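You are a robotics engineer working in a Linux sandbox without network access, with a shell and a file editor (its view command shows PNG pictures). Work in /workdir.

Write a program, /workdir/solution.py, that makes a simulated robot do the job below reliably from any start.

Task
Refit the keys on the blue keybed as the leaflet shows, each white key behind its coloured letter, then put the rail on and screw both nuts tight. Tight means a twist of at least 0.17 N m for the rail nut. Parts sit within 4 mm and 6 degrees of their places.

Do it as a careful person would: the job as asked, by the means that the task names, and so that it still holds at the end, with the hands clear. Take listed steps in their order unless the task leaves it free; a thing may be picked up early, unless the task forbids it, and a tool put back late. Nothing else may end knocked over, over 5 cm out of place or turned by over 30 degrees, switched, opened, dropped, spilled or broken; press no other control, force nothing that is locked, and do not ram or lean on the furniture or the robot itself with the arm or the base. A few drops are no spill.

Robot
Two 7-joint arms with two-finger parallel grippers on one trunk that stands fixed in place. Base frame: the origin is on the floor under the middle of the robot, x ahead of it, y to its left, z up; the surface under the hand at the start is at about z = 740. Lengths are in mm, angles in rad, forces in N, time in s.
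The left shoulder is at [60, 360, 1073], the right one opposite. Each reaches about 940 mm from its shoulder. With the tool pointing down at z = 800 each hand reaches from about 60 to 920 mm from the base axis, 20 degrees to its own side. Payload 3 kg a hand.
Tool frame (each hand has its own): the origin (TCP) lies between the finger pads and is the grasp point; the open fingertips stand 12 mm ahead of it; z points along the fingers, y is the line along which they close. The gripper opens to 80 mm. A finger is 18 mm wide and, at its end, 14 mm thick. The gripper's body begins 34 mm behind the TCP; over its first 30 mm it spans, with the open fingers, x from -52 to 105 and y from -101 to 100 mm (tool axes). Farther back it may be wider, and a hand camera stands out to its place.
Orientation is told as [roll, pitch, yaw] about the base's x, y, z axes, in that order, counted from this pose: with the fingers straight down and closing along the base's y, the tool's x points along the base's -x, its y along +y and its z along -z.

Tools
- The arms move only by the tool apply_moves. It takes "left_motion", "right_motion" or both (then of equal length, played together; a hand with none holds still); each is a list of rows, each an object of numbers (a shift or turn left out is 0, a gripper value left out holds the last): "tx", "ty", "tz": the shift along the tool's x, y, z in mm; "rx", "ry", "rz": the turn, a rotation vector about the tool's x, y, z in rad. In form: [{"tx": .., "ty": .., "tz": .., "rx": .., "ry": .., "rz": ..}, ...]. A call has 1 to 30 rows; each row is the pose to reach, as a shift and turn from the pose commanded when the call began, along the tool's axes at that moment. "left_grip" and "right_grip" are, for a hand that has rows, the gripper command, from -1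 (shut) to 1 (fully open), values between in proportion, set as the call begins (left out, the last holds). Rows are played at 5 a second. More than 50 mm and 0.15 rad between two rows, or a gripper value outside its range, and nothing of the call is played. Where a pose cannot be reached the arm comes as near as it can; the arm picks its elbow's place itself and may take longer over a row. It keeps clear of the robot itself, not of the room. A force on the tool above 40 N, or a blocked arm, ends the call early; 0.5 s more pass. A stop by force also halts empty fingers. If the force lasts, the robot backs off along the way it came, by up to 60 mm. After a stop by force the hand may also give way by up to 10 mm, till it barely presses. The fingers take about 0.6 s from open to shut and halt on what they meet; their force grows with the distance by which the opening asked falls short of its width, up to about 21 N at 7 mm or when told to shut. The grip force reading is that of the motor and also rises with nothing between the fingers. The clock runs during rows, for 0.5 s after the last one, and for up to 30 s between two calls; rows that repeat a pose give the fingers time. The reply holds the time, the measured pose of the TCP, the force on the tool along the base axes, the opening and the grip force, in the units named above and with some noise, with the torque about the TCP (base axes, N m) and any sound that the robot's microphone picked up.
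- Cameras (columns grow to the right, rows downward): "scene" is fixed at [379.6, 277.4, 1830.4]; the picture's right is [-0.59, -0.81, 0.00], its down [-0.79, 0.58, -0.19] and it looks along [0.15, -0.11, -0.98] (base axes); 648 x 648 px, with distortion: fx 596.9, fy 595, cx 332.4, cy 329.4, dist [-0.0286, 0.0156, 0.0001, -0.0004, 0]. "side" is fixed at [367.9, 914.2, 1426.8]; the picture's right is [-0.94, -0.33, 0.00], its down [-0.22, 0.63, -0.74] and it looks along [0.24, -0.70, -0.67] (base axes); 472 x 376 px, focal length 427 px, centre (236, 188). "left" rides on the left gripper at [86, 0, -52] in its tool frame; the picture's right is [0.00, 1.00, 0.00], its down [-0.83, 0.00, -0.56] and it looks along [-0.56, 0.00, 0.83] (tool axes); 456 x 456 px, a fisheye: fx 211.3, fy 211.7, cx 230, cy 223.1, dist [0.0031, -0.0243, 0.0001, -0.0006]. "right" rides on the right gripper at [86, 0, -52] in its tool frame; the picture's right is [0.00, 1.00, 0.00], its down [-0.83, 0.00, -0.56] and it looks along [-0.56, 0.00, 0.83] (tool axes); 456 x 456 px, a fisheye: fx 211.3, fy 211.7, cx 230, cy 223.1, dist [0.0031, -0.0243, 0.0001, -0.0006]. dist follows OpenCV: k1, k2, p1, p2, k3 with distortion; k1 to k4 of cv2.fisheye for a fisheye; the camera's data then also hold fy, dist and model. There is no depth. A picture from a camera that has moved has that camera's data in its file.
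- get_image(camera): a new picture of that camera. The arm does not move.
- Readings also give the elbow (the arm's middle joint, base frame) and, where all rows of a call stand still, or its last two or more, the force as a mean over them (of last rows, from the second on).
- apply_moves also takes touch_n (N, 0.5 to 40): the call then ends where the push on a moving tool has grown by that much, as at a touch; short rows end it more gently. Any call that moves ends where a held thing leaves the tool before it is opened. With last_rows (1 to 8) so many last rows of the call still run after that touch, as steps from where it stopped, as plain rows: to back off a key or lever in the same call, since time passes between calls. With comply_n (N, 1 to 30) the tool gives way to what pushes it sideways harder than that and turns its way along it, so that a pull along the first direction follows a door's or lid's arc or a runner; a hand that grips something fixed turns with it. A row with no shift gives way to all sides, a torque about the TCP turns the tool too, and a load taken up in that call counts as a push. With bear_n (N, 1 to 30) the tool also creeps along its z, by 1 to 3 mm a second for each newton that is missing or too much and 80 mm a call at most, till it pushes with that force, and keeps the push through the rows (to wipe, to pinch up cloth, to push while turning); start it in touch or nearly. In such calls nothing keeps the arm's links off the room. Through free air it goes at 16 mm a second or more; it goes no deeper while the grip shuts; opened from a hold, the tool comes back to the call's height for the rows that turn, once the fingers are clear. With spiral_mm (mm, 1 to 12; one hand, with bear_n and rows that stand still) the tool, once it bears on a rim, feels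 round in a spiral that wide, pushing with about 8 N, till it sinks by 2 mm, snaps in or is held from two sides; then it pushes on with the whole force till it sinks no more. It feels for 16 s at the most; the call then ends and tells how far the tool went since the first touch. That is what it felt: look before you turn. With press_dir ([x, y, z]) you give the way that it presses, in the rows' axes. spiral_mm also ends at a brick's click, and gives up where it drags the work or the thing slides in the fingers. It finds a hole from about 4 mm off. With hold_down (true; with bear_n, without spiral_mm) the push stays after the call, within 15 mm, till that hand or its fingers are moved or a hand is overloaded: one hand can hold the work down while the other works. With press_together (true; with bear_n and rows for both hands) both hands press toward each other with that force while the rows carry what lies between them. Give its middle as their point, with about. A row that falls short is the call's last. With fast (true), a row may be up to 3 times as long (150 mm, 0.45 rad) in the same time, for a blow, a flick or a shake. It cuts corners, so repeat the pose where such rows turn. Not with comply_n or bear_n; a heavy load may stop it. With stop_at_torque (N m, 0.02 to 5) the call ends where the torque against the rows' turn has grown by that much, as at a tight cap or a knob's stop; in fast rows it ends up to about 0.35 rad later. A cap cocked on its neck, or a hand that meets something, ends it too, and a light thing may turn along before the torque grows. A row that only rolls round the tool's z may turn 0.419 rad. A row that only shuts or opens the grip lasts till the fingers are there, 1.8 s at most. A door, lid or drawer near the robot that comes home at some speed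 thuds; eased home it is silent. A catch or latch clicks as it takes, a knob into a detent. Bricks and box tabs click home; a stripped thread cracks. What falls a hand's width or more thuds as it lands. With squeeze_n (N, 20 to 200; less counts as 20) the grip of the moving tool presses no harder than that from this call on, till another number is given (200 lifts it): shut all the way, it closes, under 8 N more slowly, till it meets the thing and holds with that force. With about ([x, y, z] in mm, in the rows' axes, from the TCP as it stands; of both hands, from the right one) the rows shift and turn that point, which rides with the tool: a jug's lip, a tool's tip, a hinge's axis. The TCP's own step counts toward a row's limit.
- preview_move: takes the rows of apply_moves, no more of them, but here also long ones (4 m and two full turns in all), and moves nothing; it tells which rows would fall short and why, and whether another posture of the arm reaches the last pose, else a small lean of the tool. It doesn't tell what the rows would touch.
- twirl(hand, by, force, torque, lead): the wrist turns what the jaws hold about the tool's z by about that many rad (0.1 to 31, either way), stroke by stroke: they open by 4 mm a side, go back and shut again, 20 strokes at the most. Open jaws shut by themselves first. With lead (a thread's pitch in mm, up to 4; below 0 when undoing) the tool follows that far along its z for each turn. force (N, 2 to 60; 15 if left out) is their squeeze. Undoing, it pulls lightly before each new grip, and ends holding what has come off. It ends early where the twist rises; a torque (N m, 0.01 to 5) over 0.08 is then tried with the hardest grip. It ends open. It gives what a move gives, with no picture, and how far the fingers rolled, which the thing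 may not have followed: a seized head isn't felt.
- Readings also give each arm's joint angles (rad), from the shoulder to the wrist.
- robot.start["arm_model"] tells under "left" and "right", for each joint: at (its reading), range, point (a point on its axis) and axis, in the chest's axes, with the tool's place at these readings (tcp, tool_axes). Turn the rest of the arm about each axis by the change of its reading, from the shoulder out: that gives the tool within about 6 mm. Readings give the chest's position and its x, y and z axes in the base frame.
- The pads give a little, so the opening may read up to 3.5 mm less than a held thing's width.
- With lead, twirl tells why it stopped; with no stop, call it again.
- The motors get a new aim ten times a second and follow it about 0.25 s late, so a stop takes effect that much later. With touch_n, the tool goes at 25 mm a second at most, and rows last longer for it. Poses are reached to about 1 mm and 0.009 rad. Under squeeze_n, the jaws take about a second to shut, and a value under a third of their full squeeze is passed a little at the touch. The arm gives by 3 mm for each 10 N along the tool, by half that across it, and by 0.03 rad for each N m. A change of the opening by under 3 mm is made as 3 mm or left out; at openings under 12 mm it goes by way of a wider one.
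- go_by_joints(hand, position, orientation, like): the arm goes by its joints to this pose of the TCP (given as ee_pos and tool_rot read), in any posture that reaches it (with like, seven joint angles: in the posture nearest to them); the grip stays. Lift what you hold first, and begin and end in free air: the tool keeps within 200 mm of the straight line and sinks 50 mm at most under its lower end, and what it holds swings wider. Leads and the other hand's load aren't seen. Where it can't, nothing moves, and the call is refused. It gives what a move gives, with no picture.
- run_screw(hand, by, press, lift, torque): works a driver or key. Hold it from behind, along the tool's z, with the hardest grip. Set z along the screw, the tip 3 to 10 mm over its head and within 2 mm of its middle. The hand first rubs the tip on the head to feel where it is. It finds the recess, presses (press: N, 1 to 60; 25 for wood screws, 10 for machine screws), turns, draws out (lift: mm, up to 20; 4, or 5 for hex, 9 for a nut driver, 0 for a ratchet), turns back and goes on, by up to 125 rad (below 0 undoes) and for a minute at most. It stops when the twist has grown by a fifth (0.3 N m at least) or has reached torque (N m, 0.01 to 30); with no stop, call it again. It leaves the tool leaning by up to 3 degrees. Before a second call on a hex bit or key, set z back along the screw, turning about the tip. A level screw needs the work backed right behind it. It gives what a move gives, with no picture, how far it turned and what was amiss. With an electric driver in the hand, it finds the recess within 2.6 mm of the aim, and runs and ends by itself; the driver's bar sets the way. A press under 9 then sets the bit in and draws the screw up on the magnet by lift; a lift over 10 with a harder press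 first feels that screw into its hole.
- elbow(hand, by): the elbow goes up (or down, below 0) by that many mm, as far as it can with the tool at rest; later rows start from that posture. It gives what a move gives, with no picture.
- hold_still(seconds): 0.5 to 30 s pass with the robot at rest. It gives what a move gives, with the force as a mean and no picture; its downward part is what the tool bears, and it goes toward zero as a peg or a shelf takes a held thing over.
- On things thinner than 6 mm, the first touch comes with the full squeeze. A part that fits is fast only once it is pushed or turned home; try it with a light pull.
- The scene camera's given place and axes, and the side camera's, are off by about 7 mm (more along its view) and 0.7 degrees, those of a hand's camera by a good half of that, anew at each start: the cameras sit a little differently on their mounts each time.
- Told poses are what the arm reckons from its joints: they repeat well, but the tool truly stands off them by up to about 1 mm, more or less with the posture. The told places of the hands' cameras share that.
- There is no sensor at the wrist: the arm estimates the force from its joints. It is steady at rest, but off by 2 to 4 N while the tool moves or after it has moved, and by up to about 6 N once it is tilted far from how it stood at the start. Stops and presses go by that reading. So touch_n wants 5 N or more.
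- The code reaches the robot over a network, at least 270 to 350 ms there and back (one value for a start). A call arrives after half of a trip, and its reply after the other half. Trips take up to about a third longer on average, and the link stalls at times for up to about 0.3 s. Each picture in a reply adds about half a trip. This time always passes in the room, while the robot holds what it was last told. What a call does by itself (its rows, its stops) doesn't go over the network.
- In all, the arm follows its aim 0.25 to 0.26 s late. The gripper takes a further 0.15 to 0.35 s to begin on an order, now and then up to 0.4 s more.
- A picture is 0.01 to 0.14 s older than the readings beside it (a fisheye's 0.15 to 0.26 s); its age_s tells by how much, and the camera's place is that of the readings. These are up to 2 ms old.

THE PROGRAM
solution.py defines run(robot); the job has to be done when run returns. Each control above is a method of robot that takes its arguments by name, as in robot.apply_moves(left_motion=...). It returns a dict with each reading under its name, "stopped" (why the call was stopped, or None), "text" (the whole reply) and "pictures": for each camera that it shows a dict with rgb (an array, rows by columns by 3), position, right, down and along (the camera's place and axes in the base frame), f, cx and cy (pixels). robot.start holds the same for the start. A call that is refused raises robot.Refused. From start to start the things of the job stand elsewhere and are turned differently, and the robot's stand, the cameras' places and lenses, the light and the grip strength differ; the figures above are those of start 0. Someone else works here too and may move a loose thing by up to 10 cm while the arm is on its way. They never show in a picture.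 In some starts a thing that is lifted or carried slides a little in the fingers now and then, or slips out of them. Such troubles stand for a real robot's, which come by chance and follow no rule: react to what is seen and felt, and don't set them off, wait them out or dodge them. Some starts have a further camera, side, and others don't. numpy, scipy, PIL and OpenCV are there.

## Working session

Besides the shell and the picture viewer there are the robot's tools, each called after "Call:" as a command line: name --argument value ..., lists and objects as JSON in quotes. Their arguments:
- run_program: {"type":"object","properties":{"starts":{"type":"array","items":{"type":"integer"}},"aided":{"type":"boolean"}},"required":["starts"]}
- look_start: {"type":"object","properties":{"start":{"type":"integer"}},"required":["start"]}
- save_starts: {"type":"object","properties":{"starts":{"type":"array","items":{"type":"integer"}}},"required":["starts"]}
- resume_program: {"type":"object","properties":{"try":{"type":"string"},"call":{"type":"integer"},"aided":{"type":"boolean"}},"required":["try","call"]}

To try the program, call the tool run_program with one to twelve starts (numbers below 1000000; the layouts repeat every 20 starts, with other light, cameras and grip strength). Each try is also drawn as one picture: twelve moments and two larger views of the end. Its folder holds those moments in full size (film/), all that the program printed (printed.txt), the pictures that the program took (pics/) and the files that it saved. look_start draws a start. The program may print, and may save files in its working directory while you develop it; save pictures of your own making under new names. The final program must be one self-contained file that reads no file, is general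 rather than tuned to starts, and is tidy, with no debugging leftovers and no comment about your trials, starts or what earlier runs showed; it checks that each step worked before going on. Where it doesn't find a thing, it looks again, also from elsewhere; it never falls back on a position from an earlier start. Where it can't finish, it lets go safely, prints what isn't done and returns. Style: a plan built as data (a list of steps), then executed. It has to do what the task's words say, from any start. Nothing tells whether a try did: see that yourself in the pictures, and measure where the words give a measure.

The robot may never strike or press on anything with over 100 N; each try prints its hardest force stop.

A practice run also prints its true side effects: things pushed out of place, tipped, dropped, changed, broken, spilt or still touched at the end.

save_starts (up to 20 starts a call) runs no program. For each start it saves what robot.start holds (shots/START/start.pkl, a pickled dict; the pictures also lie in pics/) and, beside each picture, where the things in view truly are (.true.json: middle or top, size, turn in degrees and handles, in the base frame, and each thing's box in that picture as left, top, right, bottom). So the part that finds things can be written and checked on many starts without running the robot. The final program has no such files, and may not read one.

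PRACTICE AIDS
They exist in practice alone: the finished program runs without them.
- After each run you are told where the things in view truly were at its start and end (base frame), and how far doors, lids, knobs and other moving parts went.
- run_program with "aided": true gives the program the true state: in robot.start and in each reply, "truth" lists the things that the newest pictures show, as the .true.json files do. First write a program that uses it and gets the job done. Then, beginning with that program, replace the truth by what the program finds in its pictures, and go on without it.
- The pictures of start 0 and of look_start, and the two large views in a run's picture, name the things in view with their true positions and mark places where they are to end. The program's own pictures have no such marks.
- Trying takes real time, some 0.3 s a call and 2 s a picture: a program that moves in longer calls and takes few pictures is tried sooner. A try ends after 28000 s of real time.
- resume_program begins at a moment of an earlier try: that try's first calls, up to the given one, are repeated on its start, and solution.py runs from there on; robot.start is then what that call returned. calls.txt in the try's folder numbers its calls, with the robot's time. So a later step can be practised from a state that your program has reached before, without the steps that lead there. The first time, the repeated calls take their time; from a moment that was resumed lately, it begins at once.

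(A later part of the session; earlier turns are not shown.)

```bash
cd /workdir && cat src/c_vision.py src/d_bench.py
```

```text
# ---------------------------------------------------------------- seeing

SIGHT = 340.0  # beyond this a hand camera shows too little of an edge
Marks = namedtuple('Marks', 'points pixels normals scale paints by_top')


def sample(image, pixels):
    pixels = pixels.astype(np.float32)
    return cv2.remap(image, pixels[..., 0], pixels[..., 1], cv2.INTER_LINEAR)


def likeness(rgb, paint):
    """How well colours agree with a paint, from 0 to 1."""
    pale, full, width, dark, bright = PAINTS[paint]
    band = np.subtract(full, pale)
    tint = -np.diff(np.log(rgb + 6), axis=-1) - pale
    off = ((tint - np.clip(tint @ band / (band @ band), 0, 1)[..., None] * band) ** 2).sum(axis=-1) / width ** 2
    level = rgb.mean(axis=-1) + 1
    agree = 1 / ((1 + off ** 3) * (1 + (dark / level) ** 6) * (1 + (level / bright) ** 6))
    return np.maximum(agree, 1 / (1 + (level / 45) ** 4)) if paint == 'black' else agree


class Camera:
    """What is known of the way that a camera sits on its mount."""

    def __init__(self):
        self.error = np.zeros(6)
        self.doubt = np.r_[[3.0] * 3, [0.007] * 3]


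class View:
    def __init__(self, picture, camera, tool=None, opening=0.0):
        self.camera, self.tool, self.jitter, self.maps = camera, tool, np.zeros(6), {}
        self.rgb = picture['rgb'].astype(np.float32)
        self.told = np.eye(4)
        left, _, right = np.linalg.svd(np.array([picture['right'], picture['down'], picture['along']], float).T)
        self.told[:3, :3], self.told[:3, 3] = left @ right, picture['position']
        self.focal = np.array([picture['f'], picture.get('fy', picture['f'])])
        self.centre = np.array([picture['cx'], picture['cy']])
        self.dist = np.array(picture.get('dist', np.zeros(5)), float)
        self.fisheye = picture.get('model') == 'fisheye'
        self.fingers = [] if tool is None else [(finger_shape(round(opening)), tool)]

    @property
    def place(self):
        return self.told @ pose(*(self.camera.error + self.jitter))

    def lens(self, rays):
        radius = np.hypot(rays[..., 0], rays[..., 1]) + 1e-9
        k = self.dist
        if self.fisheye:
            bent = np.minimum(np.arctan2(radius, rays[..., 2]), 1.4)
            bent = bent * np.polyval([k[3], k[2], k[1], k[0], 1], bent ** 2)
        else:
            bent = np.minimum(radius / np.maximum(rays[..., 2], 1), 1.5)
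            bent = bent * np.polyval([k[4], k[1], k[0], 1], bent ** 2)
        return self.centre + self.focal * rays[..., :2] * (bent / radius)[..., None]

    def project(self, points):
        return self.lens(carry(np.linalg.inv(self.place), points))

    def slopes(self, points):
        """How far each point moves in the picture for each mm along the base axes (n x 2 x 3)."""
        return (self.project(points[:, None] + 0.05 * np.eye(3)) - self.project(points)[:, None]).swapaxes(1, 2) / 0.05

    def shows(self, points, things=()):
        """Which points lie in the picture and are hidden neither by the hand nor by the things."""
        pixels, eye = self.project(points), self.place[:3, 3]
        size = np.array(self.rgb.shape[1::-1])
        shown = ((pixels > 4) & (pixels < size - 5)).all(axis=1)
        if self.tool is not None:
            rays = (points - eye) @ self.tool[:3, :3]
            shown &= np.linalg.norm(pixels - size / 2, axis=1) < size[0] / 2 - 7
            shown &= np.arctan2(-rays[:, 0], rays[:, 2]) < 1.34
        for shape, place in self.fingers + [member for thing in things for member in thing.members()]:
            inward = np.linalg.inv(place)
            for body in shape.solid:
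                shown[shown] = ~body.hides(carry(inward, eye), carry(inward, points[shown]))
        return shown

    def paint_map(self, paint):
        if paint not in self.maps:
            self.maps[paint] = likeness(cv2.GaussianBlur(self.rgb, (0, 0), 0.8), paint).astype(np.float32)
        return self.maps[paint]

    def marks(self, thing, others):
        """The points on a thing's edges that this picture should show, with their outward normals."""
        parts, eye = [], self.place[:3, 3]
        for shape, place in thing.members():
            edges = shape.edges @ place[:3, :3].T
            edges[:, 0] += place[:3, 3]
            facing = np.einsum('nfk,nk->nf', edges[:, 2:], unit(eye - edges[:, 0]))
            upward = np.where(shape.on_flat[:, None], shape.edges[:, 2:, 2], edges[:, 2:, 2]) > 0.72
            inner = np.where(shape.by_top[:, None], upward, facing > 0)
            use = (inner.sum(axis=1) == 1) & ((facing * inner).sum(axis=1) > 0.12 * shape.by_top)
            outward = np.einsum('nfk,nf->nk', edges[:, 2:], np.where(shape.by_top[:, None], ~inner, True) * 1.0)
            parts.append((edges[use, 0], edges[use, 1], outward[use], shape.paints[use], shape.by_top[use]))
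        points, along, outward, paints, by_top = map(np.concatenate, zip(*parts))
        shown = np.linalg.norm(points - eye, axis=1) < (SIGHT if self.fisheye else np.inf)
        shown[shown] = self.shows(points[shown], [thing] + [other for other in others if other is not thing])
        points, slopes = points[shown], self.slopes(points[shown])
        along, outward = (np.einsum('nij,nj->ni', slopes, way[shown]) for way in (along, outward))
        normals = unit(along[:, ::-1] * [1, -1])
        normals *= np.sign((normals * outward).sum(axis=1))[:, None]
        scale = np.maximum(1, 0.6 * self.focal[0] / np.linalg.norm(points - eye, axis=1))
        return Marks(points, self.project(points), normals, scale, paints[shown], by_top[shown])

    def find_edges(self, marks, reach):
        """For each mark the pixel of the nearest fitting edge along its normal, and how sure that is."""
        steps = np.arange(-reach - 3, reach + 3.1, 0.5)
        across = marks.normals * marks.scale[:, None]
        line = marks.pixels[:, None] + across[:, None] * steps[:, None]
        colours = np.mean([sample(self.rgb, line + k * across[:, None, ::-1] * [1, -1]) for k in (-1, 0, 1)], axis=0)
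        slope = np.linalg.norm(ndimage.gaussian_filter1d(colours, 1.2, axis=1, order=1), axis=2)
        colours = ndimage.uniform_filter1d(colours, 3, axis=1)
        agree = np.zeros(colours.shape[:2])
        for paint in set(marks.paints):
            agree[marks.paints == paint] = likeness(colours[marks.paints == paint], paint)
        inside, outside, middle = np.s_[:, 1:-9], np.s_[:, 9:-1], np.s_[:, 5:-5]
        level = np.log(colours.mean(axis=2) + 10)
        lighter_inside = np.where(np.isin(marks.paints, ('black', 'hole')), -1, marks.by_top)[:, None]
        shading = np.clip(4 * lighter_inside * (level[:, 2:-8] - level[:, 8:-2]), 0, 1)
        worth = np.maximum(agree[inside] - agree[outside], agree[inside] * shading)
        before, peak, after = slope[:, 4:-6], slope[middle], slope[:, 6:-4]
        worth *= (peak >= before) & (peak > after)
        worth *= peak / (peak + 1.0)
        rows = np.arange(len(worth))
        best = rows, (worth / (1 + (steps[5:-5] / reach) ** 2)).argmax(axis=1)
        bend = np.minimum(before[best] - 2 * peak[best] + after[best], -1e-6)
        found = steps[5:-5][best[1]] + np.clip(0.25 * (before[best] - after[best]) / bend, -0.25, 0.25)
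        return marks.pixels + across * found[:, None], np.clip((worth[best] - 0.1) / 0.3, 0, 1)


def levers(slopes, points, place):
    """How the pixels follow a shift and turn along the axes of a pose, from their slopes in the base frame."""
    arms = (points - place[:3, 3]).reshape(slopes.shape[:1] + (1,) * (slopes.ndim - 2) + (3,))
    return np.concatenate([slopes @ place[:3, :3], np.cross(arms, slopes) @ place[:3, :3]], axis=-1)


def snap(thing, views, others, doubt):
    """Coarse fit: try many poses within the doubt, and keep the one that has the paint inside the edges."""
    random = np.random.default_rng(0)
    for shrink, gap in ((1.0, 3.5), (0.5, 2.5), (0.25, 2.0)):
        tries = random.normal(size=(700, 6)) * doubt * shrink * random.uniform(0.3, 1, (700, 1))
        tries[0] = 0
        score = np.zeros(len(tries))
        for view in views:
            marks = view.marks(thing, others)
            moves = levers(view.slopes(marks.points), marks.points, thing.place)
            for paint in set(marks.paints):
                pick = np.flatnonzero(marks.paints == paint)
                pick = pick[::1 + len(pick) // 80]
                pixels = marks.pixels[pick] + (moves[pick] @ tries.T).transpose(2, 0, 1)
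                across = marks.normals[pick] * marks.scale[pick, None] * gap
                image = view.paint_map(paint)
                score += (sample(image, pixels - across) - sample(image, pixels + across)).sum(axis=1)
        thing.place = thing.place @ pose(*tries[score.argmax()])


def fit(things, views, others, doubts, jitter=False, calibrate=False, reaches=(4, 2.5, 1.5)):
    """Fine fit: move the things, within their doubts, till their edges lie on those in the pictures.

    With jitter each picture may be a little off its told place; with calibrate the cameras' mounts
    are fitted too. Each thing's match becomes the share of its edges that were found in place.
    """
    cameras = list({view.camera: None for view in views})
    unknowns = things + views + cameras
    columns = {unknown: slice(6 * i, 6 * i + 6) for i, unknown in enumerate(unknowns)}
    sigma = np.concatenate(list(doubts) + [np.r_[[0.3] * 3, [0.001] * 3] * jitter] * len(views)
                           + [camera.doubt * calibrate for camera in cameras])
    first = [thing.place for thing in things] + [view.jitter for view in views] + [c.error for c in cameras]
    change = np.zeros(len(sigma))
    for reach in reaches:
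        seen = [(thing, view, view.marks(thing, things + others)) for thing in things for view in views]
        seen = [(thing, view, marks, carry(np.linalg.inv(thing.place), marks.points), *view.find_edges(marks, reach))
                for thing, view, marks in seen if len(marks.points)]
        for _ in range(3):
            normal, gradient = np.eye(len(sigma)), change.copy()
            hits = {thing: {} for thing in things}
            for thing, view, marks, own, found, sure in seen:
                points = carry(thing.place, own)
                across = marks.normals / marks.scale[:, None]
                miss = ((view.project(points) - found) * across).sum(axis=1)
                slopes = np.einsum('ni,nij->nj', across, view.slopes(points))
                by_camera = -levers(slopes, points, view.place)
                where = np.r_[columns[thing], columns[view], columns[view.camera]]
                rows = np.hstack([levers(slopes, points, thing.place), by_camera, by_camera]) * sigma[where]
                weight = sure / (1 + (miss / (0.5 * reach)) ** 2) ** 2 / 0.6 ** 2
                normal[np.ix_(where, where)] += rows.T @ (rows * weight[:, None])
                gradient[where] += rows.T @ (weight * miss)
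                for paint, hit in zip(marks.paints, sure * (np.abs(miss) < 1.0)):
                    hits[thing].setdefault(paint if paint in DOTS else 'body', []).append(hit)
            change -= np.linalg.solve(normal, gradient)
            for unknown, start in zip(unknowns, first):
                step = (change * sigma)[columns[unknown]]
                if unknown in things:
                    unknown.place = start @ pose(*step)
                elif unknown in views:
                    unknown.jitter = start + step
                else:
                    unknown.error = start + step
    for thing in things:
        body = hits[thing].pop('body', [])
        dots = sum(hits[thing].values(), [])
        thing.match = sum(body) / (len(body) + 3)
        if len(dots) > 5:
            thing.match = (thing.match + np.mean(dots)) / 2


class TopView:
    """The pictures laid onto level planes, to look for the parts by their paints."""
    CELL = 2.5

    def __init__(self, views, low, high):
        self.views, self.looks, self.maps = views, {}, {}
        self.xs, self.ys = (np.arange(a, b, self.CELL) for a, b in zip(low, high))

    def paint_map(self, paint, height):
        height = 5 * round(height / 5)
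        if height not in self.looks:
            points = np.stack(np.meshgrid(self.xs, self.ys, [height]), axis=-1)[:, :, 0]
            self.looks[height] = []
            for view in self.views:
                rays = view.place[:3, 3] - points
                weight = unit(rays)[..., 2] ** 6 / np.abs(rays[..., 2]) ** 2
                shown = unit(rays)[..., 2] > 0.45
                shown[shown] = view.shows(points[shown])
                self.looks[height].append((view, view.project(points), weight * shown))
        if (paint, height) not in self.maps:
            looks = self.looks[height]
            total = sum(weight * sample(view.paint_map(paint), pixels) for view, pixels, weight in looks)
            self.maps[paint, height] = np.float32(total / (sum(look[2] for look in looks) + 1e-12))
        return self.maps[paint, height]

    def stencils(self, members, turn):
        """For each paint that shows from above: its height and a filter that answers to it."""
        tops = [(body, carry(pose(rz=turn) @ place, body.corners)) for shape, place in members for body in shape.bodies
                if body.paint not in (None, 'hole') and (not body.flat or place[2, 2] > 0.7)]
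        tops.sort(key=lambda top: top[1][:, 2].max())
        half = int(max(np.abs(corners[:, :2]).max() for _, corners in tops) / self.CELL) + 6
        canvas = np.zeros((2 * (2 * half + 1),) * 2, np.uint8)
        heights = {}
        for body, corners in tops:
            heights.setdefault(body.paint, corners[:, 2].max())
            outline = cv2.convexHull(np.int32((corners[:, :2] * 2 / self.CELL + 2 * half + 0.5) * 16))
            cv2.fillConvexPoly(canvas, outline, list(heights).index(body.paint) + 1, shift=4)
        for number, (paint, height) in enumerate(heights.items(), 1):
            inside = cv2.resize(np.float32(canvas == number), None, fx=0.5, fy=0.5, interpolation=cv2.INTER_AREA)
            ring = cv2.dilate(inside, np.ones((11, 11))) - cv2.dilate(inside, np.ones((3, 3)))
            if inside.any():
                yield paint, height, inside / inside.sum() - ring / ring.sum()

    def search(self, thing, count):
        """The likeliest poses of a thing that is slid and turned on the level at which it lies."""
        rest = pose(*-thing.place[:2, 3]) @ thing.place
        members = [(shape, pose(*-thing.place[:2, 3]) @ place) for shape, place in thing.members()]
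        turns = np.arange(0, thing.shape.sweep, np.pi / 36)
        scores = np.array([np.mean([np.sqrt(np.maximum(cv2.filter2D(self.paint_map(paint, height), -1, stencil), 0))
                                    for paint, height, stencil in self.stencils(members, turn)], axis=0) ** 2
                           for turn in turns])
        best = scores.max(axis=0)
        peaks = np.argwhere((best == ndimage.maximum_filter(best, 13)) & (best > 0.1))
        peaks = sorted(map(tuple, peaks), key=lambda peak: -best[peak])[:count]
        self.last = [best[p] for p in peaks]  #D
        return [pose(self.xs[column], self.ys[row], rz=turns[scores[:, row, column].argmax()]) @ rest
                for row, column in peaks]


# ---------------------------------------------------------------- what lies where

TABLE = 740.0
GOOD_MATCH = {'bed': 0.5, 'white': 0.62, 'black': 0.55, 'rail': 0.6, 'nut': 0.5}
# Doubts: how far a thing may be off along and about its own axes.
UNSURE = np.array([5, 5, 4, 0.015, 0.015, 0.05])
NUDGED = np.array([2, 2, 0.7, 0.004, 0.01, 0.015])
BED_UNSURE = np.array([6, 6, 3, 0.002, 0.002, 0.04])
BED_NUDGED = np.array([1.5, 1.5, 0.5, 0.001, 0.001, 0.01])


def well_seen(thing):
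    return thing.match > GOOD_MATCH[thing.shape.kind]


def lying(shape, level, roll=0.0):
    """A thing that lies on a level, rolled about its long axis."""
    lowest = carry(pose(ry=roll), shape.corners)[:, 2].min()
    return Thing(shape, pose(z=level - lowest, ry=roll))


class Bench:
    """The bed with the parts that are fitted, and the loose parts whose places are known."""

    def __init__(self):
        self.bed = Thing(BED, pose(z=TABLE))
        self.fitted = {}
        self.loose = []

    @property
    def things(self):
        return [self.bed] + self.loose

    @property
    def level(self):
        return self.bed.place[2, 3]

    def set_fitted(self, name, seat):
        """Note where on the bed a part sits; None takes it off."""
        self.fitted.pop(name, None)
        if seat is not None:
            self.fitted[name] = seat
        self.bed.riders = [(PARTS[name].shape, seat) for name, seat in self.fitted.items()]

    def missing(self):
        """The shapes of the parts that are neither fitted nor found."""
        shapes = [part.shape for name, part in PARTS.items() if name not in self.fitted]
        for thing in self.loose:
            shapes.remove(thing.shape)
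        return shapes

    def track(self, thing, views, doubt):
        """Fit a thing near its known pose. The pose changes only if the pictures show it there."""
        before, results = thing.place, []
        for coarse in (False, True):
            thing.place = before
            if coarse:
                snap(thing, views, self.things, doubt * 2)
            fit([thing], views, self.things, [doubt], jitter=len(views) > 1)
            results.append((thing.match - 0.04 * coarse, thing.match, thing.place))
        _, thing.match, place = max(results, key=lambda result: result[0])
        thing.place = place if well_seen(thing) else before
        return well_seen(thing)

    def find_bed(self, views, middle, radius, calibrate=False):
        top, before = TopView(views, middle - radius, middle + radius), self.bed.place
        self.bed.place = pose(z=self.level)
        for place in top.search(self.bed, 2):
            self.bed.place = place
            snap(self.bed, views, [], BED_UNSURE)
            fit([self.bed], views, [], [BED_UNSURE], True, calibrate, reaches=(8, 6, 4, 2.5, 1.5))
            print('bed', self.bed.place[:3, 3].round(1), round(self.bed.match, 2))  #D
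            if well_seen(self.bed):
                return True
        self.bed.place = before
        return False

    def find_loose(self, views, low, high, lies=((6, 0.0),)):
        """Search the pictures for the missing parts, lying at these heights over the table and rolls."""
        top = TopView(views, low, high)
        for height, roll in lies:
            missing = self.missing()
            for shape in dict.fromkeys(missing):
                found = []
                known = [thing for thing in self.loose if thing.shape is shape]
                for place in top.search(lying(shape, self.level + height, roll), missing.count(shape) + len(known) + 3):
                    for turn in (0, np.pi) if shape is BLACK else (0,):
                        thing = Thing(shape, pose(*place[:3, 3], rz=turn) @ pose(*-place[:3, 3]) @ place)
                        if self.buried(thing, 0.4):
                            continue
                        snap(thing, views, self.things, UNSURE)
                        fit([thing], views, self.things, [UNSURE], reaches=(5, 4, 2.5, 1.5))
                        if any(view.shows(thing.skin()).mean() > 0.85 for view in views):
                            found.append(thing)
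                print('found', shape.kind, [(*t.place[:3, 3].round().astype(int).tolist(), round(float(t.match), 2)) for t in found])  #D
                for thing in sorted(found, key=lambda thing: -thing.match):
                    if well_seen(thing) and shape in self.missing() and not self.buried(thing, 0.1):
                        self.loose.append(thing)

    def buried(self, thing, share):
        """Whether more than a share of a thing lies within known things or under the table's top."""
        skin = thing.skin()
        core = (skin + np.median(skin, axis=0) * [0, 0, 1]) / [1, 1, 2]
        inside = np.min([other.distance(core) for other in self.things], axis=0) < 0.5
        return np.mean(inside | (core[:, 2] < self.level)) > share

    def calibrate(self, views):
        """Fit all things and the cameras' mounts together."""
        doubts = [BED_UNSURE] + [UNSURE] * len(self.loose)
        fit(self.things, views, [], doubts, jitter=True, calibrate=True)
```

```bash
cd /workdir && cat src/e_arm.py
```

```text
# ---------------------------------------------------------------- moving

DOWN = np.diag([-1.0, 1.0, -1.0, 1.0])  # the tool's pose at zero roll, pitch and yaw
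FINGERTIP = 12.0


class Trouble(Exception):
    """Something did not go as planned; the step has to look again and start over."""


class Slipped(Trouble):
    pass


def tool_pose(x, y, z, yaw=0.0, lean=0.0, roll=0.0):
    """Fingers down, then leaned away from the hand camera, rolled sideways and turned."""
    return pose(x, y, z, rz=yaw) @ pose(rx=roll) @ pose(ry=-lean) @ DOWN


def raised(place, by):
    return pose(z=by) @ place


def at_height(place, z):
    return raised(place, z - place[2, 3])


class Arm:
    UPPER_REACH, HAND_LENGTH, WRIST_OFFSET = 719.0, 207.0, 88.0

    def __init__(self, robot, name):
        self.robot, self.name, self.side = robot, name, 1 if name == 'left' else -1
        self.camera, self.parked = Camera(), False
        model = robot.start['arm_model'][name]
        self.shoulder = np.add(robot.start['chest position'], model['point'][1])
        self.wrist_middle, self.wrist_range = np.mean(model['range'][6]), np.ptp(model['range'][6]) / 2
        self.read(robot.start)

    def read(self, reply):
        self.reply, self.opening = reply, reply[self.name + '_width']
        self.place = np.eye(4)
        self.place[:3, :3] = Rotation.from_euler('xyz', reply[self.name + '_tool_rot']).as_matrix()
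        self.place = pose(*reply[self.name + '_ee_pos']) @ self.place @ DOWN
        if reply['stopped']: print('  STOP', self.name, self.place[:3, 3], reply['stopped'], reply[self.name + '_force'])  #D
        if 'left the tool' in (reply['stopped'] or ''):
            raise Slipped('the part slipped out of the fingers')

    def angles(self, place):
        """A tool pose as its tilt, its yaw within the wrist's range, and how far that is from the middle."""
        turn = Rotation.from_matrix((place @ DOWN)[:3, :3])
        quaternion = turn.as_quat()
        yaw = 2 * np.arctan2(quaternion[2], quaternion[3])
        dx, dy = place[:2, 3] - self.shoulder[:2]
        middle = np.arctan2(dy, dx) + self.wrist_middle
        off = (yaw - middle + np.pi) % (2 * np.pi) - np.pi
        return (turn * Rotation.from_rotvec([0, 0, -yaw])).as_rotvec(), middle + off, off

    def spare(self, place):
        """The reach to spare at a tool pose; below zero where the arm cannot take it."""
        axis = place[:3, 2]
        wrist = place[:3, 3] - self.HAND_LENGTH * axis - self.shoulder
        wrist -= self.WRIST_OFFSET * unit(wrist - (wrist @ axis) * axis)
        return min(self.UPPER_REACH - np.linalg.norm(wrist), 100 * (self.wrist_range - abs(self.angles(place)[2])))

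    def pulled_in(self, place, spare=25):
        """The pose itself, or the nearest one toward the shoulder that has this much reach to spare."""
        inward = unit((self.shoulder - place[:3, 3]) * [1, 1, 0])
        for way in range(0, 400, 10):
            nearer = pose(*inward * way) @ place
            if self.spare(nearer) >= spare:
                return nearer
        return self.pulled_in(tool_pose(*place[:3, 3]), spare)

    def between(self, start, end, pace):
        ends = [np.r_[place[:3, 3], self.angles(place)[0], self.angles(place)[1]] for place in (start, end)]
        span = ends[1] - ends[0]
        count = 1 + int(max(np.linalg.norm(span[:3]) / pace, np.linalg.norm(span[3:]) / 0.13))
        return [pose(*row[:6]) @ pose(rz=row[6]) @ DOWN for row in np.linspace(*ends, count + 1)[1:]]

    def play(self, way, opening=None, **options):
        rows = [dict(zip(('tx', 'ty', 'tz', 'rx', 'ry', 'rz'), offset(self.place, place).tolist())) for place in way]
        options[self.name + '_motion'] = rows
        if opening is not None:
            options[self.name + '_grip'] = float(np.clip(opening / 40 - 1, -1, 1))
        self.parked = False
        self.read(self.robot.apply_moves(**options))
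        return not self.reply['stopped']

    def move(self, *targets, pace=45, opening=None):
        """Go through free air by way of the targets."""
        targets = list(targets)
        for _ in range(8):
            legs = [self.between(a, b, pace) for a, b in zip([self.place] + targets, targets)]
            way = sum(legs, [])
            if not self.play(way[:20] + way[-1:] * (len(way) <= 20), opening):
                raise Trouble(f'the {self.name} arm was stopped: {self.reply["stopped"]}')
            if len(way) <= 20 and np.linalg.norm(offset(self.place, targets[-1]) * [1, 1, 1, 100, 100, 100]) < 3:
                return
            targets = targets[min(np.searchsorted(np.cumsum([len(leg) for leg in legs]), 21), len(targets) - 1):]
        raise Trouble(f'the {self.name} arm cannot reach its aim')

    def settle(self, target):
        """Take out what is left of the way to a pose."""
        for _ in range(3):
            self.play(self.between(self.place, target, 20) + [target])
            if np.linalg.norm(offset(self.place, target) * [1, 1, 0.5, 20, 40, 80]) < 0.35:
                break

    def feel(self, target, opening=None, force=6):
        """Go slowly toward a pose and stop at a touch. Tells how much of the way is left."""
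        self.play(self.between(self.place, target, 10)[-30:], opening, touch_n=force)
        return np.linalg.norm(target[:3, 3] - self.place[:3, 3])

    def grip(self, opening):
        self.play([self.place], opening)

    def look(self):
        picture = self.robot.get_image(camera=self.name)['pictures'][self.name]
        return View(picture, self.camera, self.place, self.opening)

    def park(self):
        if not self.parked:
            above = at_height(self.place, max(self.place[2, 3], TABLE + 160))
            self.move(above, tool_pose(400, 560 * self.side, TABLE + 280), opening=80)
            self.parked = True


# ---------------------------------------------------------------- ways to hold a part

# A hold is the tool's pose in the part's frame.
Hold = namedtuple('Hold', 'cost tool width')
Route = namedtuple('Route', 'cost arm start hold goal')
# Along a part: the best place to take it, and the first and last that will do.
HOLD_SPANS = {'white': (10, -26, 46), 'black': (0, -45, 15), 'rail': (0, -75, 75), 'nut': (0, 0, 0)}
HOLD_DEPTH = {'white': 8.5, 'black': 8.5, 'rail': 9.5, 'nut': 10.5}
SPARE = 12.0


def twins(shape, place):
    """The poses in which a part looks and fits the same."""
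    count = {'nut': 12, 'rail': 2}.get(shape.kind, 1)
    return [place @ pose(rz=2 * np.pi * i / count) for i in range(count)]


@functools.lru_cache
def holds(shape, rolls=(0.0,)):
    best, first, last = HOLD_SPANS[shape.kind]
    body = shape.solid[0].corners
    middle, width, top = (body[:, 0].min() + body[:, 0].max()) / 2, np.ptp(body[:, 0]), body[:, 2].max()
    found = []
    for y, lean, flip, roll in itertools.product(np.linspace(first, last, 1 + int(last - first) // 12),
                                                 (0, 0.12, 0.24, -0.12, -0.24, -0.4), (0, 1), rolls):
        if not flip or shape.kind in ('white', 'black'):
            z = top - HOLD_DEPTH[shape.kind] + FINGERTIP * np.cos(lean) + 7 * abs(np.sin(lean))
            cost = abs(y - best) / 10 + 25 * abs(lean) + 15 * flip + 100 * abs(roll)
            found.append(Hold(cost, tool_pose(middle, y, z, np.pi * (0.5 + flip), lean, roll), width))
    return found


def levelled(thing):
    """A thing's pose without the slight tilts that closing fingers take out anyway."""
    place = thing.place
    roll = np.arctan2(-place[2, 0], place[2, 2])
    if thing.shape is NUT and place[2, 2] > 0.985:
        return pose(*place[:3, 3])
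    return place @ pose(ry=-roll) if abs(roll) < 0.12 else place


def routes(arms, thing, goals, rolls=(0.0,)):
    """The ways for one arm to take a thing and bring it to one of the goals, the easiest first."""
    def strain(arm, tool):
        spare = arm.spare(tool)
        return np.inf if spare < SPARE else max(0, 40 - spare) / 4 + abs(arm.angles(tool)[1])

    found = []
    for arm, hold in itertools.product(arms, holds(thing.shape, rolls)):
        ends = [strain(arm, goal @ hold.tool) for goal in goals]
        if min(ends) < np.inf:
            for start in twins(thing.shape, levelled(thing)):
                cost = hold.cost + strain(arm, start @ hold.tool) + min(ends) + 2 * arm.parked
                if cost < np.inf:
                    found.append(Route(cost, arm, start, hold, goals[np.argmin(ends)]))
    return sorted(found, key=lambda route: route.cost)
```

```bash
cd /workdir && cat src/f_job.py; cat build.py
```

```text
# ---------------------------------------------------------------- the job

LOOK_HEIGHT = 115.0  # of the tool over the table: the fingertips clear the studs
IN_HAND = np.array([0.5, 3, 2, 0.04, 0.01, 0.005])
SEATED = np.array([0.7, 1.5, 3, 0.03, 0.02, 0.01])
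NUT_TORQUE, NUT_PITCH, THREAD_LENGTH = 0.24, 1.0, 6.0


class Job:
    def __init__(self, robot):
        self.robot, self.bench = robot, Bench()
        self.arms = [Arm(robot, name) for name in ('left', 'right')]
        self.holder = self.held = self.hold = self.taken_from = None
        self.tight = set()

    # -- getting about and looking

    def travel(self, arm, target, opening=80):
        """Bring an empty hand to a pose, over everything on the table and with the other arm out of the way."""
        for other in self.arms:
            if other is not arm:
                other.park()
        clear = self.bench.level + LOOK_HEIGHT
        if arm.place[2, 3] < clear - 5:
            arm.move(at_height(arm.place, clear))
        arm.move(at_height(target, max(target[2, 3], clear)), *[target] * bool(target[2, 3] < clear), opening=opening)

    def view_from(self, arm, place):
        self.travel(arm, arm.pulled_in(place))
        return arm.look()

    def nearest_arm(self, point):
        return max(self.arms, key=lambda arm: min(arm.spare(tool_pose(*point)), 100) + 30 * (not arm.parked))

    def views_around(self, point):
        arm = self.nearest_arm(point)
        return [self.view_from(arm, tool_pose(point[0] + dx, point[1] + dy, self.bench.level + z, yaw))
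                for dx, dy, z, yaw in ((-10, 80, 170, -0.4), (-10, -80, 170, 0.4), (-70, 0, 200, 0))]

    def sweep(self):
        """Pictures of the bed and of the table on both sides of it, from varied places and angles."""
        x, y = self.bench.bed.place[:2, 3]
        stations = ((-20, 420, 190, 0, 0), (-50, 310, 160, 0.35, 1.2), (-20, 270, 190, 0, 0),
                    (-30, 130, 210, 0, 0), (-60, 100, 160, -0.35, -1.3), (-60, 0, 160, 0, -0.5))
        return [self.view_from(arm, tool_pose(x + dx, y + arm.side * dy, TABLE + z, arm.side * yaw, 0, arm.side * roll))
                for arm in self.arms[::-1] for dx, dy, z, roll, yaw in stations]

    def spot_bed(self, attempt):
        """Get the bed's rough place: from the room's camera, or else from the hands held high."""
        for arm in self.arms:
            arm.park()
        if attempt == 0:
            views = [View(self.robot.get_image(camera='scene')['pictures']['scene'], Camera())]
        else:
            views = [self.view_from(arm, tool_pose(440 + 40 * attempt, arm.side * y, TABLE + 330))
                     for arm in self.arms for y in (300, 60)]
        places = TopView(views, (300, -600), (1000, 600)).search(Thing(BED, pose(z=TABLE)), 1)
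        if not places:
            raise Trouble('the keybed is not to be seen')
        self.bench.bed.place = places[0]

    def survey(self, _):
        bench = self.bench
        self.spot_bed(self.attempt)
        views, middle = self.sweep(), bench.bed.place[:2, 3]
        if not bench.find_bed(views, middle, 200, calibrate=True):
            raise Trouble('the keybed is not where it seemed to be')
        bench.loose = []
        bench.find_loose(views, middle - (330, 640), middle + (290, 640))
        bench.calibrate(views)
        print('survey', bench.bed.place[:3, 3].round(1), round(heading(bench.bed.place), 3), [a.camera.error.round(3) for a in self.arms], 'missing', [s.kind for s in bench.missing()])  #D

    def look_again(self, point=None):
        """Bring up to date what is known around a point, or of the whole table."""
        bench = self.bench
        views = self.sweep() if point is None else self.views_around(point)
        middle, size = (bench.bed.place[:2, 3], (330, 640)) if point is None else (point[:2], (260, 260))
        print('  look again', point)  #D
        if np.linalg.norm(bench.bed.place[:2, 3] - middle) < 150 and not bench.track(bench.bed, views, BED_NUDGED):
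            bench.find_bed(views, bench.bed.place[:2, 3], 260)
        for thing in list(bench.loose):
            if (np.abs(thing.place[:2, 3] - middle) < np.subtract(size, 90)).all():
                if not bench.track(thing, views, NUDGED):
                    bench.loose.remove(thing)
        bench.find_loose(views, middle - size, middle + size)
        return views

    def find(self, shape):
        """The loose things of a shape, looked for again if none is known."""
        if not any(thing.shape is shape for thing in self.bench.loose):
            self.look_again()
        things = [thing for thing in self.bench.loose if thing.shape is shape]
        if not things:
            raise Trouble('the part is not to be seen')
        return things

    def see_bed(self, views):
        if not self.bench.track(self.bench.bed, views, BED_NUDGED):
            self.doubted = self.bench.bed.place[:3, 3]
            raise Trouble('the keybed is not where it was')

    # -- taking, carrying and putting down

    def opening_for(self, thing, tool, width):
        """An opening with which the hand can take a thing and touch nothing else."""
        others = [other for other in self.bench.things if other is not thing]
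        for play in (14, 9, 5):
            if Thing(hand_shape(round(width + play)), tool).gap(others) > 1.5:
                return width + play
        return None

    def first_clear(self, thing, found):
        return next((route for route in found[:150]
                     if self.opening_for(thing, route.start @ route.hold.tool, route.hold.width)), None)

    def pick(self, thing, route):
        arm, bench, before = route.arm, self.bench, thing.place
        tool = route.start @ route.hold.tool
        self.doubted = thing.place[:3, 3]
        self.travel(arm, at_height(tool, max(bench.level + LOOK_HEIGHT, tool[2, 3] + 50)))
        if not bench.track(thing, [arm.look()], NUDGED):
            raise Trouble('the part is not where it was')
        print('  pick', arm.name, 'moved', offset(before, thing.place).round(3), 'match', round(thing.match, 2), 'hold', offset(DOWN, route.hold.tool).round(2), 'spare', round(arm.spare(tool)))  #D
        start = min(twins(thing.shape, levelled(thing)), key=lambda twin: np.abs(twin - route.start)[:3, :3].sum())
        tool = start @ route.hold.tool
        opening = self.opening_for(thing, tool, route.hold.width)
        if opening is None:
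            raise Trouble('there is no room for the fingers')
        arm.move(raised(tool, 35), opening=opening)
        if arm.feel(tool) > 2:
            raise Trouble('the fingers met something beside the part')
        arm.grip(0)
        if not -4 < arm.opening - route.hold.width < 2:
            print('  width', arm.opening)  #D
            arm.grip(opening)
            raise Trouble('the fingers did not close on the part')
        bench.loose.remove(thing)
        self.holder, self.held, self.taken_from = arm, thing, start
        self.hold = route.hold._replace(tool=np.linalg.inv(start) @ arm.place)

    def bring(self, *goals):
        """Lift the held part no higher than the way needs, and carry it by way of the goals."""
        arm, things = self.holder, self.bench.things
        tools = [goal @ self.hold.tool for goal in goals]
        load = Thing(finger_shape(round(arm.opening)), arm.place)
        load.riders = [(self.held.shape, np.linalg.inv(self.hold.tool))]
        lowest = self.bench.level + 56 + self.hold.tool[2, 3]
        for z in np.arange(max(lowest, arm.place[2, 3]), lowest + 100, 6):
            way = arm.between(at_height(arm.place, z), at_height(tools[0], z), 15)
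            points = np.vstack([carry(place @ np.linalg.inv(arm.place), load.skin()) for place in way])
            if min(thing.distance(points).min() for thing in things) > 9:
                break
        self.doubted = None
        arm.move(at_height(arm.place, z), at_height(tools[0], z), *tools, pace=30)

    def let_go(self):
        arm, thing = self.holder, self.held
        thing.place = arm.place @ np.linalg.inv(self.hold.tool)
        arm.grip(self.hold.width + 8)
        self.holder = self.held = None
        return thing

    def put_down(self, goal):
        """Set the held part on a free place, by touch."""
        self.bring(raised(goal, 25))
        if self.holder.feel(raised(goal, -12) @ self.hold.tool) < 1.5:
            raise Trouble('there is nothing to set the part on')
        self.bench.loose.append(self.let_go())

    def free_places(self, thing, around):
        """Poses on bare mat or table, near a point, that leave room for the fingers beside a thing."""
        bench = self.bench
        view = self.view_from(self.nearest_arm(around), tool_pose(around[0] + 20, around[1], bench.level + 210))
        top = TopView([view], around[:2] - 260, around[:2] + 260)
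        length = np.ptp(thing.shape.corners[:, 1])
        others = [other for other in bench.things if other is not thing]
        footprint = grid(np.linspace(-22, 22, 7), np.linspace(-8 - length / 2, 8 + length / 2, 20), [0])
        spots = sorted(grid(*[np.arange(-160, 161, 16)] * 2), key=np.linalg.norm)
        for (dx, dy), quarter, (paint, height) in itertools.product(spots, range(4), (('mat', 9), ('wood', 0))):
            place = pose(around[0] + dx, around[1] + dy, bench.level + height, rz=quarter * np.pi / 2)
            points = carry(place, footprint)
            cells = (points[None, :, :2] - (top.xs[0], top.ys[0])) / top.CELL
            if sample(top.paint_map(paint, bench.level + height), cells).min() > 0.25:
                if min(other.distance(points + (0, 0, 10)).min() for other in others) > 5:
                    yield place

    def hand_over(self, thing, seats):
        """No arm reaches both the thing and its seat: put it down where one does."""
        around = (thing.place[:3, 3] + seats[0][:3, 3]) / 2 - (110, 0, 0)
        for place in itertools.islice(self.free_places(thing, around), 60):
            onward = routes(self.arms, Thing(thing.shape, place), seats)
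            if onward and onward[0].cost < 14:
                found = routes(self.arms, thing, twins(thing.shape, place), (0.0, -0.14, 0.14))
                route = self.first_clear(thing, found)
                if route:
                    print('  relay at', place[:3, 3], round(heading(place), 2))  #D
                    self.pick(thing, route)
                    return self.put_down(route.goal)
        raise Trouble('the part cannot be reached')

    # -- fitting

    def see_held(self):
        """Find the held part and the bed in one picture, so that the camera's errors drop out."""
        arm, thing = self.holder, self.held
        view = arm.look()
        thing.place = expected = arm.place @ np.linalg.inv(self.hold.tool)
        self.bench.loose.append(thing)
        seen = self.bench.track(thing, [view], IN_HAND)
        bed_before = self.bench.bed.place  #D
        try:
            self.see_bed([view])
        finally:
            self.bench.loose.remove(thing)
        print('  held', offset(expected, thing.place).round(3), round(thing.match, 2), 'bed', offset(bed_before, self.bench.bed.place).round(3), round(self.bench.bed.match, 2))  #D
        if not seen:
            raise Trouble('the part is not to be seen in the fingers')
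        self.hold = self.hold._replace(tool=np.linalg.inv(thing.place) @ arm.place)

    def miss(self, thing, seat):
        """How far a thing's farthest corner is off a seat: across, along and up."""
        if thing.shape is NUT:
            return np.abs(offset(self.bench.bed.place @ seat, thing.place)[:3])
        corners = thing.shape.corners
        return np.abs(carry(np.linalg.inv(self.bench.bed.place @ seat) @ thing.place, corners) - corners).max(axis=0)

    def lower(self, seat):
        """Line the held part up over its pins and lower it as far as the fingers may go."""
        arm, bench, kind = self.holder, self.bench, self.held.shape.kind
        clear = STUD_TOP + 7 - seat[2, 3] if kind in ('rail', 'nut') else 28
        hover = raised(seat, clear)
        self.bring(*[bench.bed.place @ pose(y=-45) @ hover] * (kind in ('white', 'black')), bench.bed.place @ hover)
        for attempt in range(4):
            for _ in range(3):
                self.see_held()
                miss = self.miss(self.held, hover)
                arm.settle(bench.bed.place @ hover @ self.hold.tool)
                if miss.max() < 2:
                    break
            tips = carry(self.hold.tool, grid((-9, 9), (0,), (FINGERTIP,)))[:, 2].min()
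            rise = {'rail': 0, 'nut': THREAD_LENGTH}.get(kind, self.held.shape.corners[:, 2].max() + 1.2 - tips)
            goal = raised(seat, max(rise, 0))
            left = arm.feel(bench.bed.place @ raised(goal, -1.5 * (kind in ('rail', 'nut'))) @ self.hold.tool)
            self.see_held()
            miss = self.miss(self.held, goal)
            print('  down: rise', round(rise, 1), 'left', round(left, 1), 'miss', miss.round(1), 'F', arm.reply[arm.name + '_force'])  #D
            if miss[2] < 2.5:
                return
            arm.move(raised(arm.place, clear - rise + miss[2] - left))
        raise Trouble('the part does not go onto its pins')

    def see_seated(self, arm, thing, seat):
        """Look at a part from a little aside and tell whether it sits on its seat."""
        bench = self.bench
        aside = np.clip(seat[0, 3] + (40 if seat[0, 3] < 0 else -40), -60, 60)
        depth = 10 if thing.shape.kind == 'white' else 30
        view = self.view_from(arm, bench.bed.place @ tool_pose(aside, depth, LOOK_HEIGHT, np.pi / 2))
        thing.place = bench.bed.place @ seat
        bench.loose.append(thing)
        try:
            self.see_bed([view])
            thing.place = bench.bed.place @ seat
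            seen = bench.track(thing, [view], SEATED)
        finally:
            bench.loose.remove(thing)
        print('  seated', seen, round(thing.match, 2), offset(bench.bed.place @ seat, thing.place).round(3), 'miss', self.miss(thing, seat).round(1), 'bed', round(bench.bed.match, 2))  #D
        return seen and self.miss(thing, seat).max() < 3

    def fit_part(self, name):
        bench, (shape, seat) = self.bench, PARTS[name]
        for _ in range(3):
            seats = twins(shape, bench.bed.place @ seat)
            things = sorted(self.find(shape), key=lambda thing: np.linalg.norm(thing.place[:3, 3] - seats[0][:3, 3]))
            choices = [(thing, self.first_clear(thing, routes(self.arms, thing, seats))) for thing in things]
            choices = [choice for choice in choices if choice[1]]
            if choices:
                break
            self.hand_over(things[0], seats)
        else:
            raise Trouble('the part cannot be brought to its seat')
        thing, route = min(choices, key=lambda choice: choice[1].cost)
        seat = np.linalg.inv(bench.bed.place) @ route.goal
        self.pick(thing, route)
        self.lower(seat)
        self.let_go()
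        if shape is NUT:
            seat = raised(seat, THREAD_LENGTH)
        self.doubted = thing.place[:3, 3]
        if not self.see_seated(route.arm, thing, seat):
            raise Trouble('the part does not sit on its seat')
        bench.set_fitted(name, np.linalg.inv(bench.bed.place) @ thing.place)

    def over_stud(self, name):
        """The arm with the most reach to spare over a nut's stud, and its upright pose there."""
        point = (self.bench.bed.place @ PARTS[name].seat)[:3, 3] + (0, 0, 16)
        choices = [(arm, tool_pose(*point, -0.2 * arm.side)) for arm in self.arms]
        return max(choices, key=lambda choice: min(choice[0].spare(choice[1]), 60) + 10 * (not choice[0].parked))

    def draw_bed_near(self, _):
        """Where a stud is beyond the reach of an upright hand, pull the bed a little nearer by that post."""
        bench = self.bench
        for name in ('left nut', 'right nut') * 2:
            arm, over = self.over_stud(name)
            way = next(way for way in range(0, 200, 2) if arm.spare(pose(-way) @ over) > SPARE + 8)
            if not way:
                continue
            post = bench.bed.place @ pose(*PARTS[name].seat[:2, 3], POST_TOP + 3)
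            grips = [(tool_pose(0, 0, 0, quarter * np.pi / 2, lean), 20 if quarter % 2 else 40)
                     for lean in (0.12, -0.12, 0.24, -0.24, -0.4) for quarter in (1, 3, 0, 2)]
            tool, width = next((grip for grip in grips if arm.spare(post @ grip[0]) > SPARE),
                               max(grips, key=lambda grip: arm.spare(post @ grip[0])))
            before = bench.bed.place
            self.see_bed([self.view_from(arm, tool_pose(*before[:2, 3], bench.level + LOOK_HEIGHT))])
            tool = bench.bed.place @ np.linalg.inv(before) @ post @ tool
            self.travel(arm, at_height(tool, bench.level + LOOK_HEIGHT), width + 12)
            if arm.feel(tool) > 2:
                raise Trouble('the fingers met something beside the post')
            arm.grip(0)
            print('  pull', name, way, arm.name, arm.opening)  #D
            arm.play(arm.between(arm.place, pose(-way - 4) @ arm.place, 5), touch_n=30)
            arm.grip(width + 12)
            bench.bed.place = pose(*(arm.place[:2, 3] - tool[:2, 3]) * 0.75) @ bench.bed.place
            views = [self.view_from(arm, tool_pose(*bench.bed.place[:2, 3], bench.level + 160))]
            if not bench.track(bench.bed, views, BED_UNSURE):
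                self.doubted = bench.bed.place[:3, 3]
                raise Trouble('the keybed did not follow')
            print('  pulled', offset(before, bench.bed.place).round(3))  #D

    def tighten(self, name):
        bench, seat = self.bench, PARTS[name].seat
        nut, stops = Thing(NUT, None), 0
        for _ in range(8):
            arm, _ = self.over_stud(name)
            known = bench.fitted[name]
            bench.set_fitted(name, None)
            try:
                self.see_seated(arm, nut, known)
            finally:
                bench.set_fitted(name, np.linalg.inv(bench.bed.place) @ nut.place if well_seen(nut) else known)
            rise = bench.fitted[name][2, 3] - seat[2, 3]
            if stops >= 2 and rise < 1.5:
                self.tight.add(name)
                return
            tool = tool_pose(*nut.place[:3, 3] + (0, 0, 15.5), -0.2 * arm.side)
            self.travel(arm, raised(tool, 30), 36)
            arm.settle(raised(tool, 20))
            if arm.feel(tool) > 2:
                raise Trouble('the fingers met something beside the nut')
            for _ in range(2):
                arm.read(self.robot.twirl(hand=arm.name, by=22, force=20, torque=NUT_TORQUE, lead=NUT_PITCH))
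                print('  twirl', arm.reply['text'][:90].replace('\n', ' | '), arm.reply.get('fingers rolled'), arm.place[:3, 3] - tool[:3, 3], [l for l in arm.reply['text'].splitlines() if 'sound' in l or 'heard' in l])  #D
                if 'rose to the torque' in arm.reply['text']:
                    stops += 1
                    break
        raise Trouble('the nut does not come tight')

    # -- running the plan

    def recover(self):
        """After trouble: get the hands free and look again where things are in doubt."""
        if self.holder:
            if self.holder.opening > 3:
                self.put_down(self.taken_from)
            else:
                self.doubted = self.holder.place[:3, 3]
                self.holder = self.held = None
        if self.doubted is not None:
            self.look_again(self.doubted)

    def do(self, step):
        for self.attempt in range(6):
            try:
                print(step, self.attempt, round(max(arm.reply['clock'] for arm in self.arms)))  #D
                if self.attempt:
                    self.recover()
                self.doubted = None
                step.action(self, step.part)
                return True
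            except (Trouble, self.robot.Refused) as trouble:
                print(f'{step.title}: {trouble}')
        return False

    def clear_hands(self):
        for arm in self.arms:
            arm.park()


class Step(namedtuple('Step', 'title action part')):
    def __str__(self): return self.title  #D


PLAN = [
    Step('find the keybed and the parts', Job.survey, None),
    Step('have the keybed within reach', Job.draw_bed_near, None),
    *[Step(f'fit the white key {note}', Job.fit_part, note) for note in WHITE_NOTES],
    *[Step(f'fit the black key {note}', Job.fit_part, note) for note in BLACK_NOTES],
    Step('put the rail on', Job.fit_part, 'rail'),
    Step('put the left nut on', Job.fit_part, 'left nut'),
    Step('put the right nut on', Job.fit_part, 'right nut'),
    Step('screw the left nut tight', Job.tighten, 'left nut'),
    Step('screw the right nut tight', Job.tighten, 'right nut'),
]


def run(robot):
    np.set_printoptions(precision=3, suppress=True, linewidth=200)  #D
    job = Job(robot)
    for number, step in enumerate(PLAN):
        if not job.do(step):
            print('Not done:', '; '.join(left.title for left in PLAN[number:]))
            break
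    job.clear_hands()
import sys, glob, re
final = 'final' in sys.argv
src = ''.join(open(f).read() for f in sorted(glob.glob('/workdir/src/*.py')))
if final:
    src = ''.join(l for l in src.splitlines(True) if not l.rstrip().endswith('#D'))
    src = re.sub(r'\n{4,}', '\n\n\n', src)
open('/workdir/dev/sol.py', 'w').write(src)
if 'lib' not in sys.argv: open('/workdir/solution.py', 'w').write(src.rstrip() + '\n')
print(len(src.splitlines()), 'lines')
```

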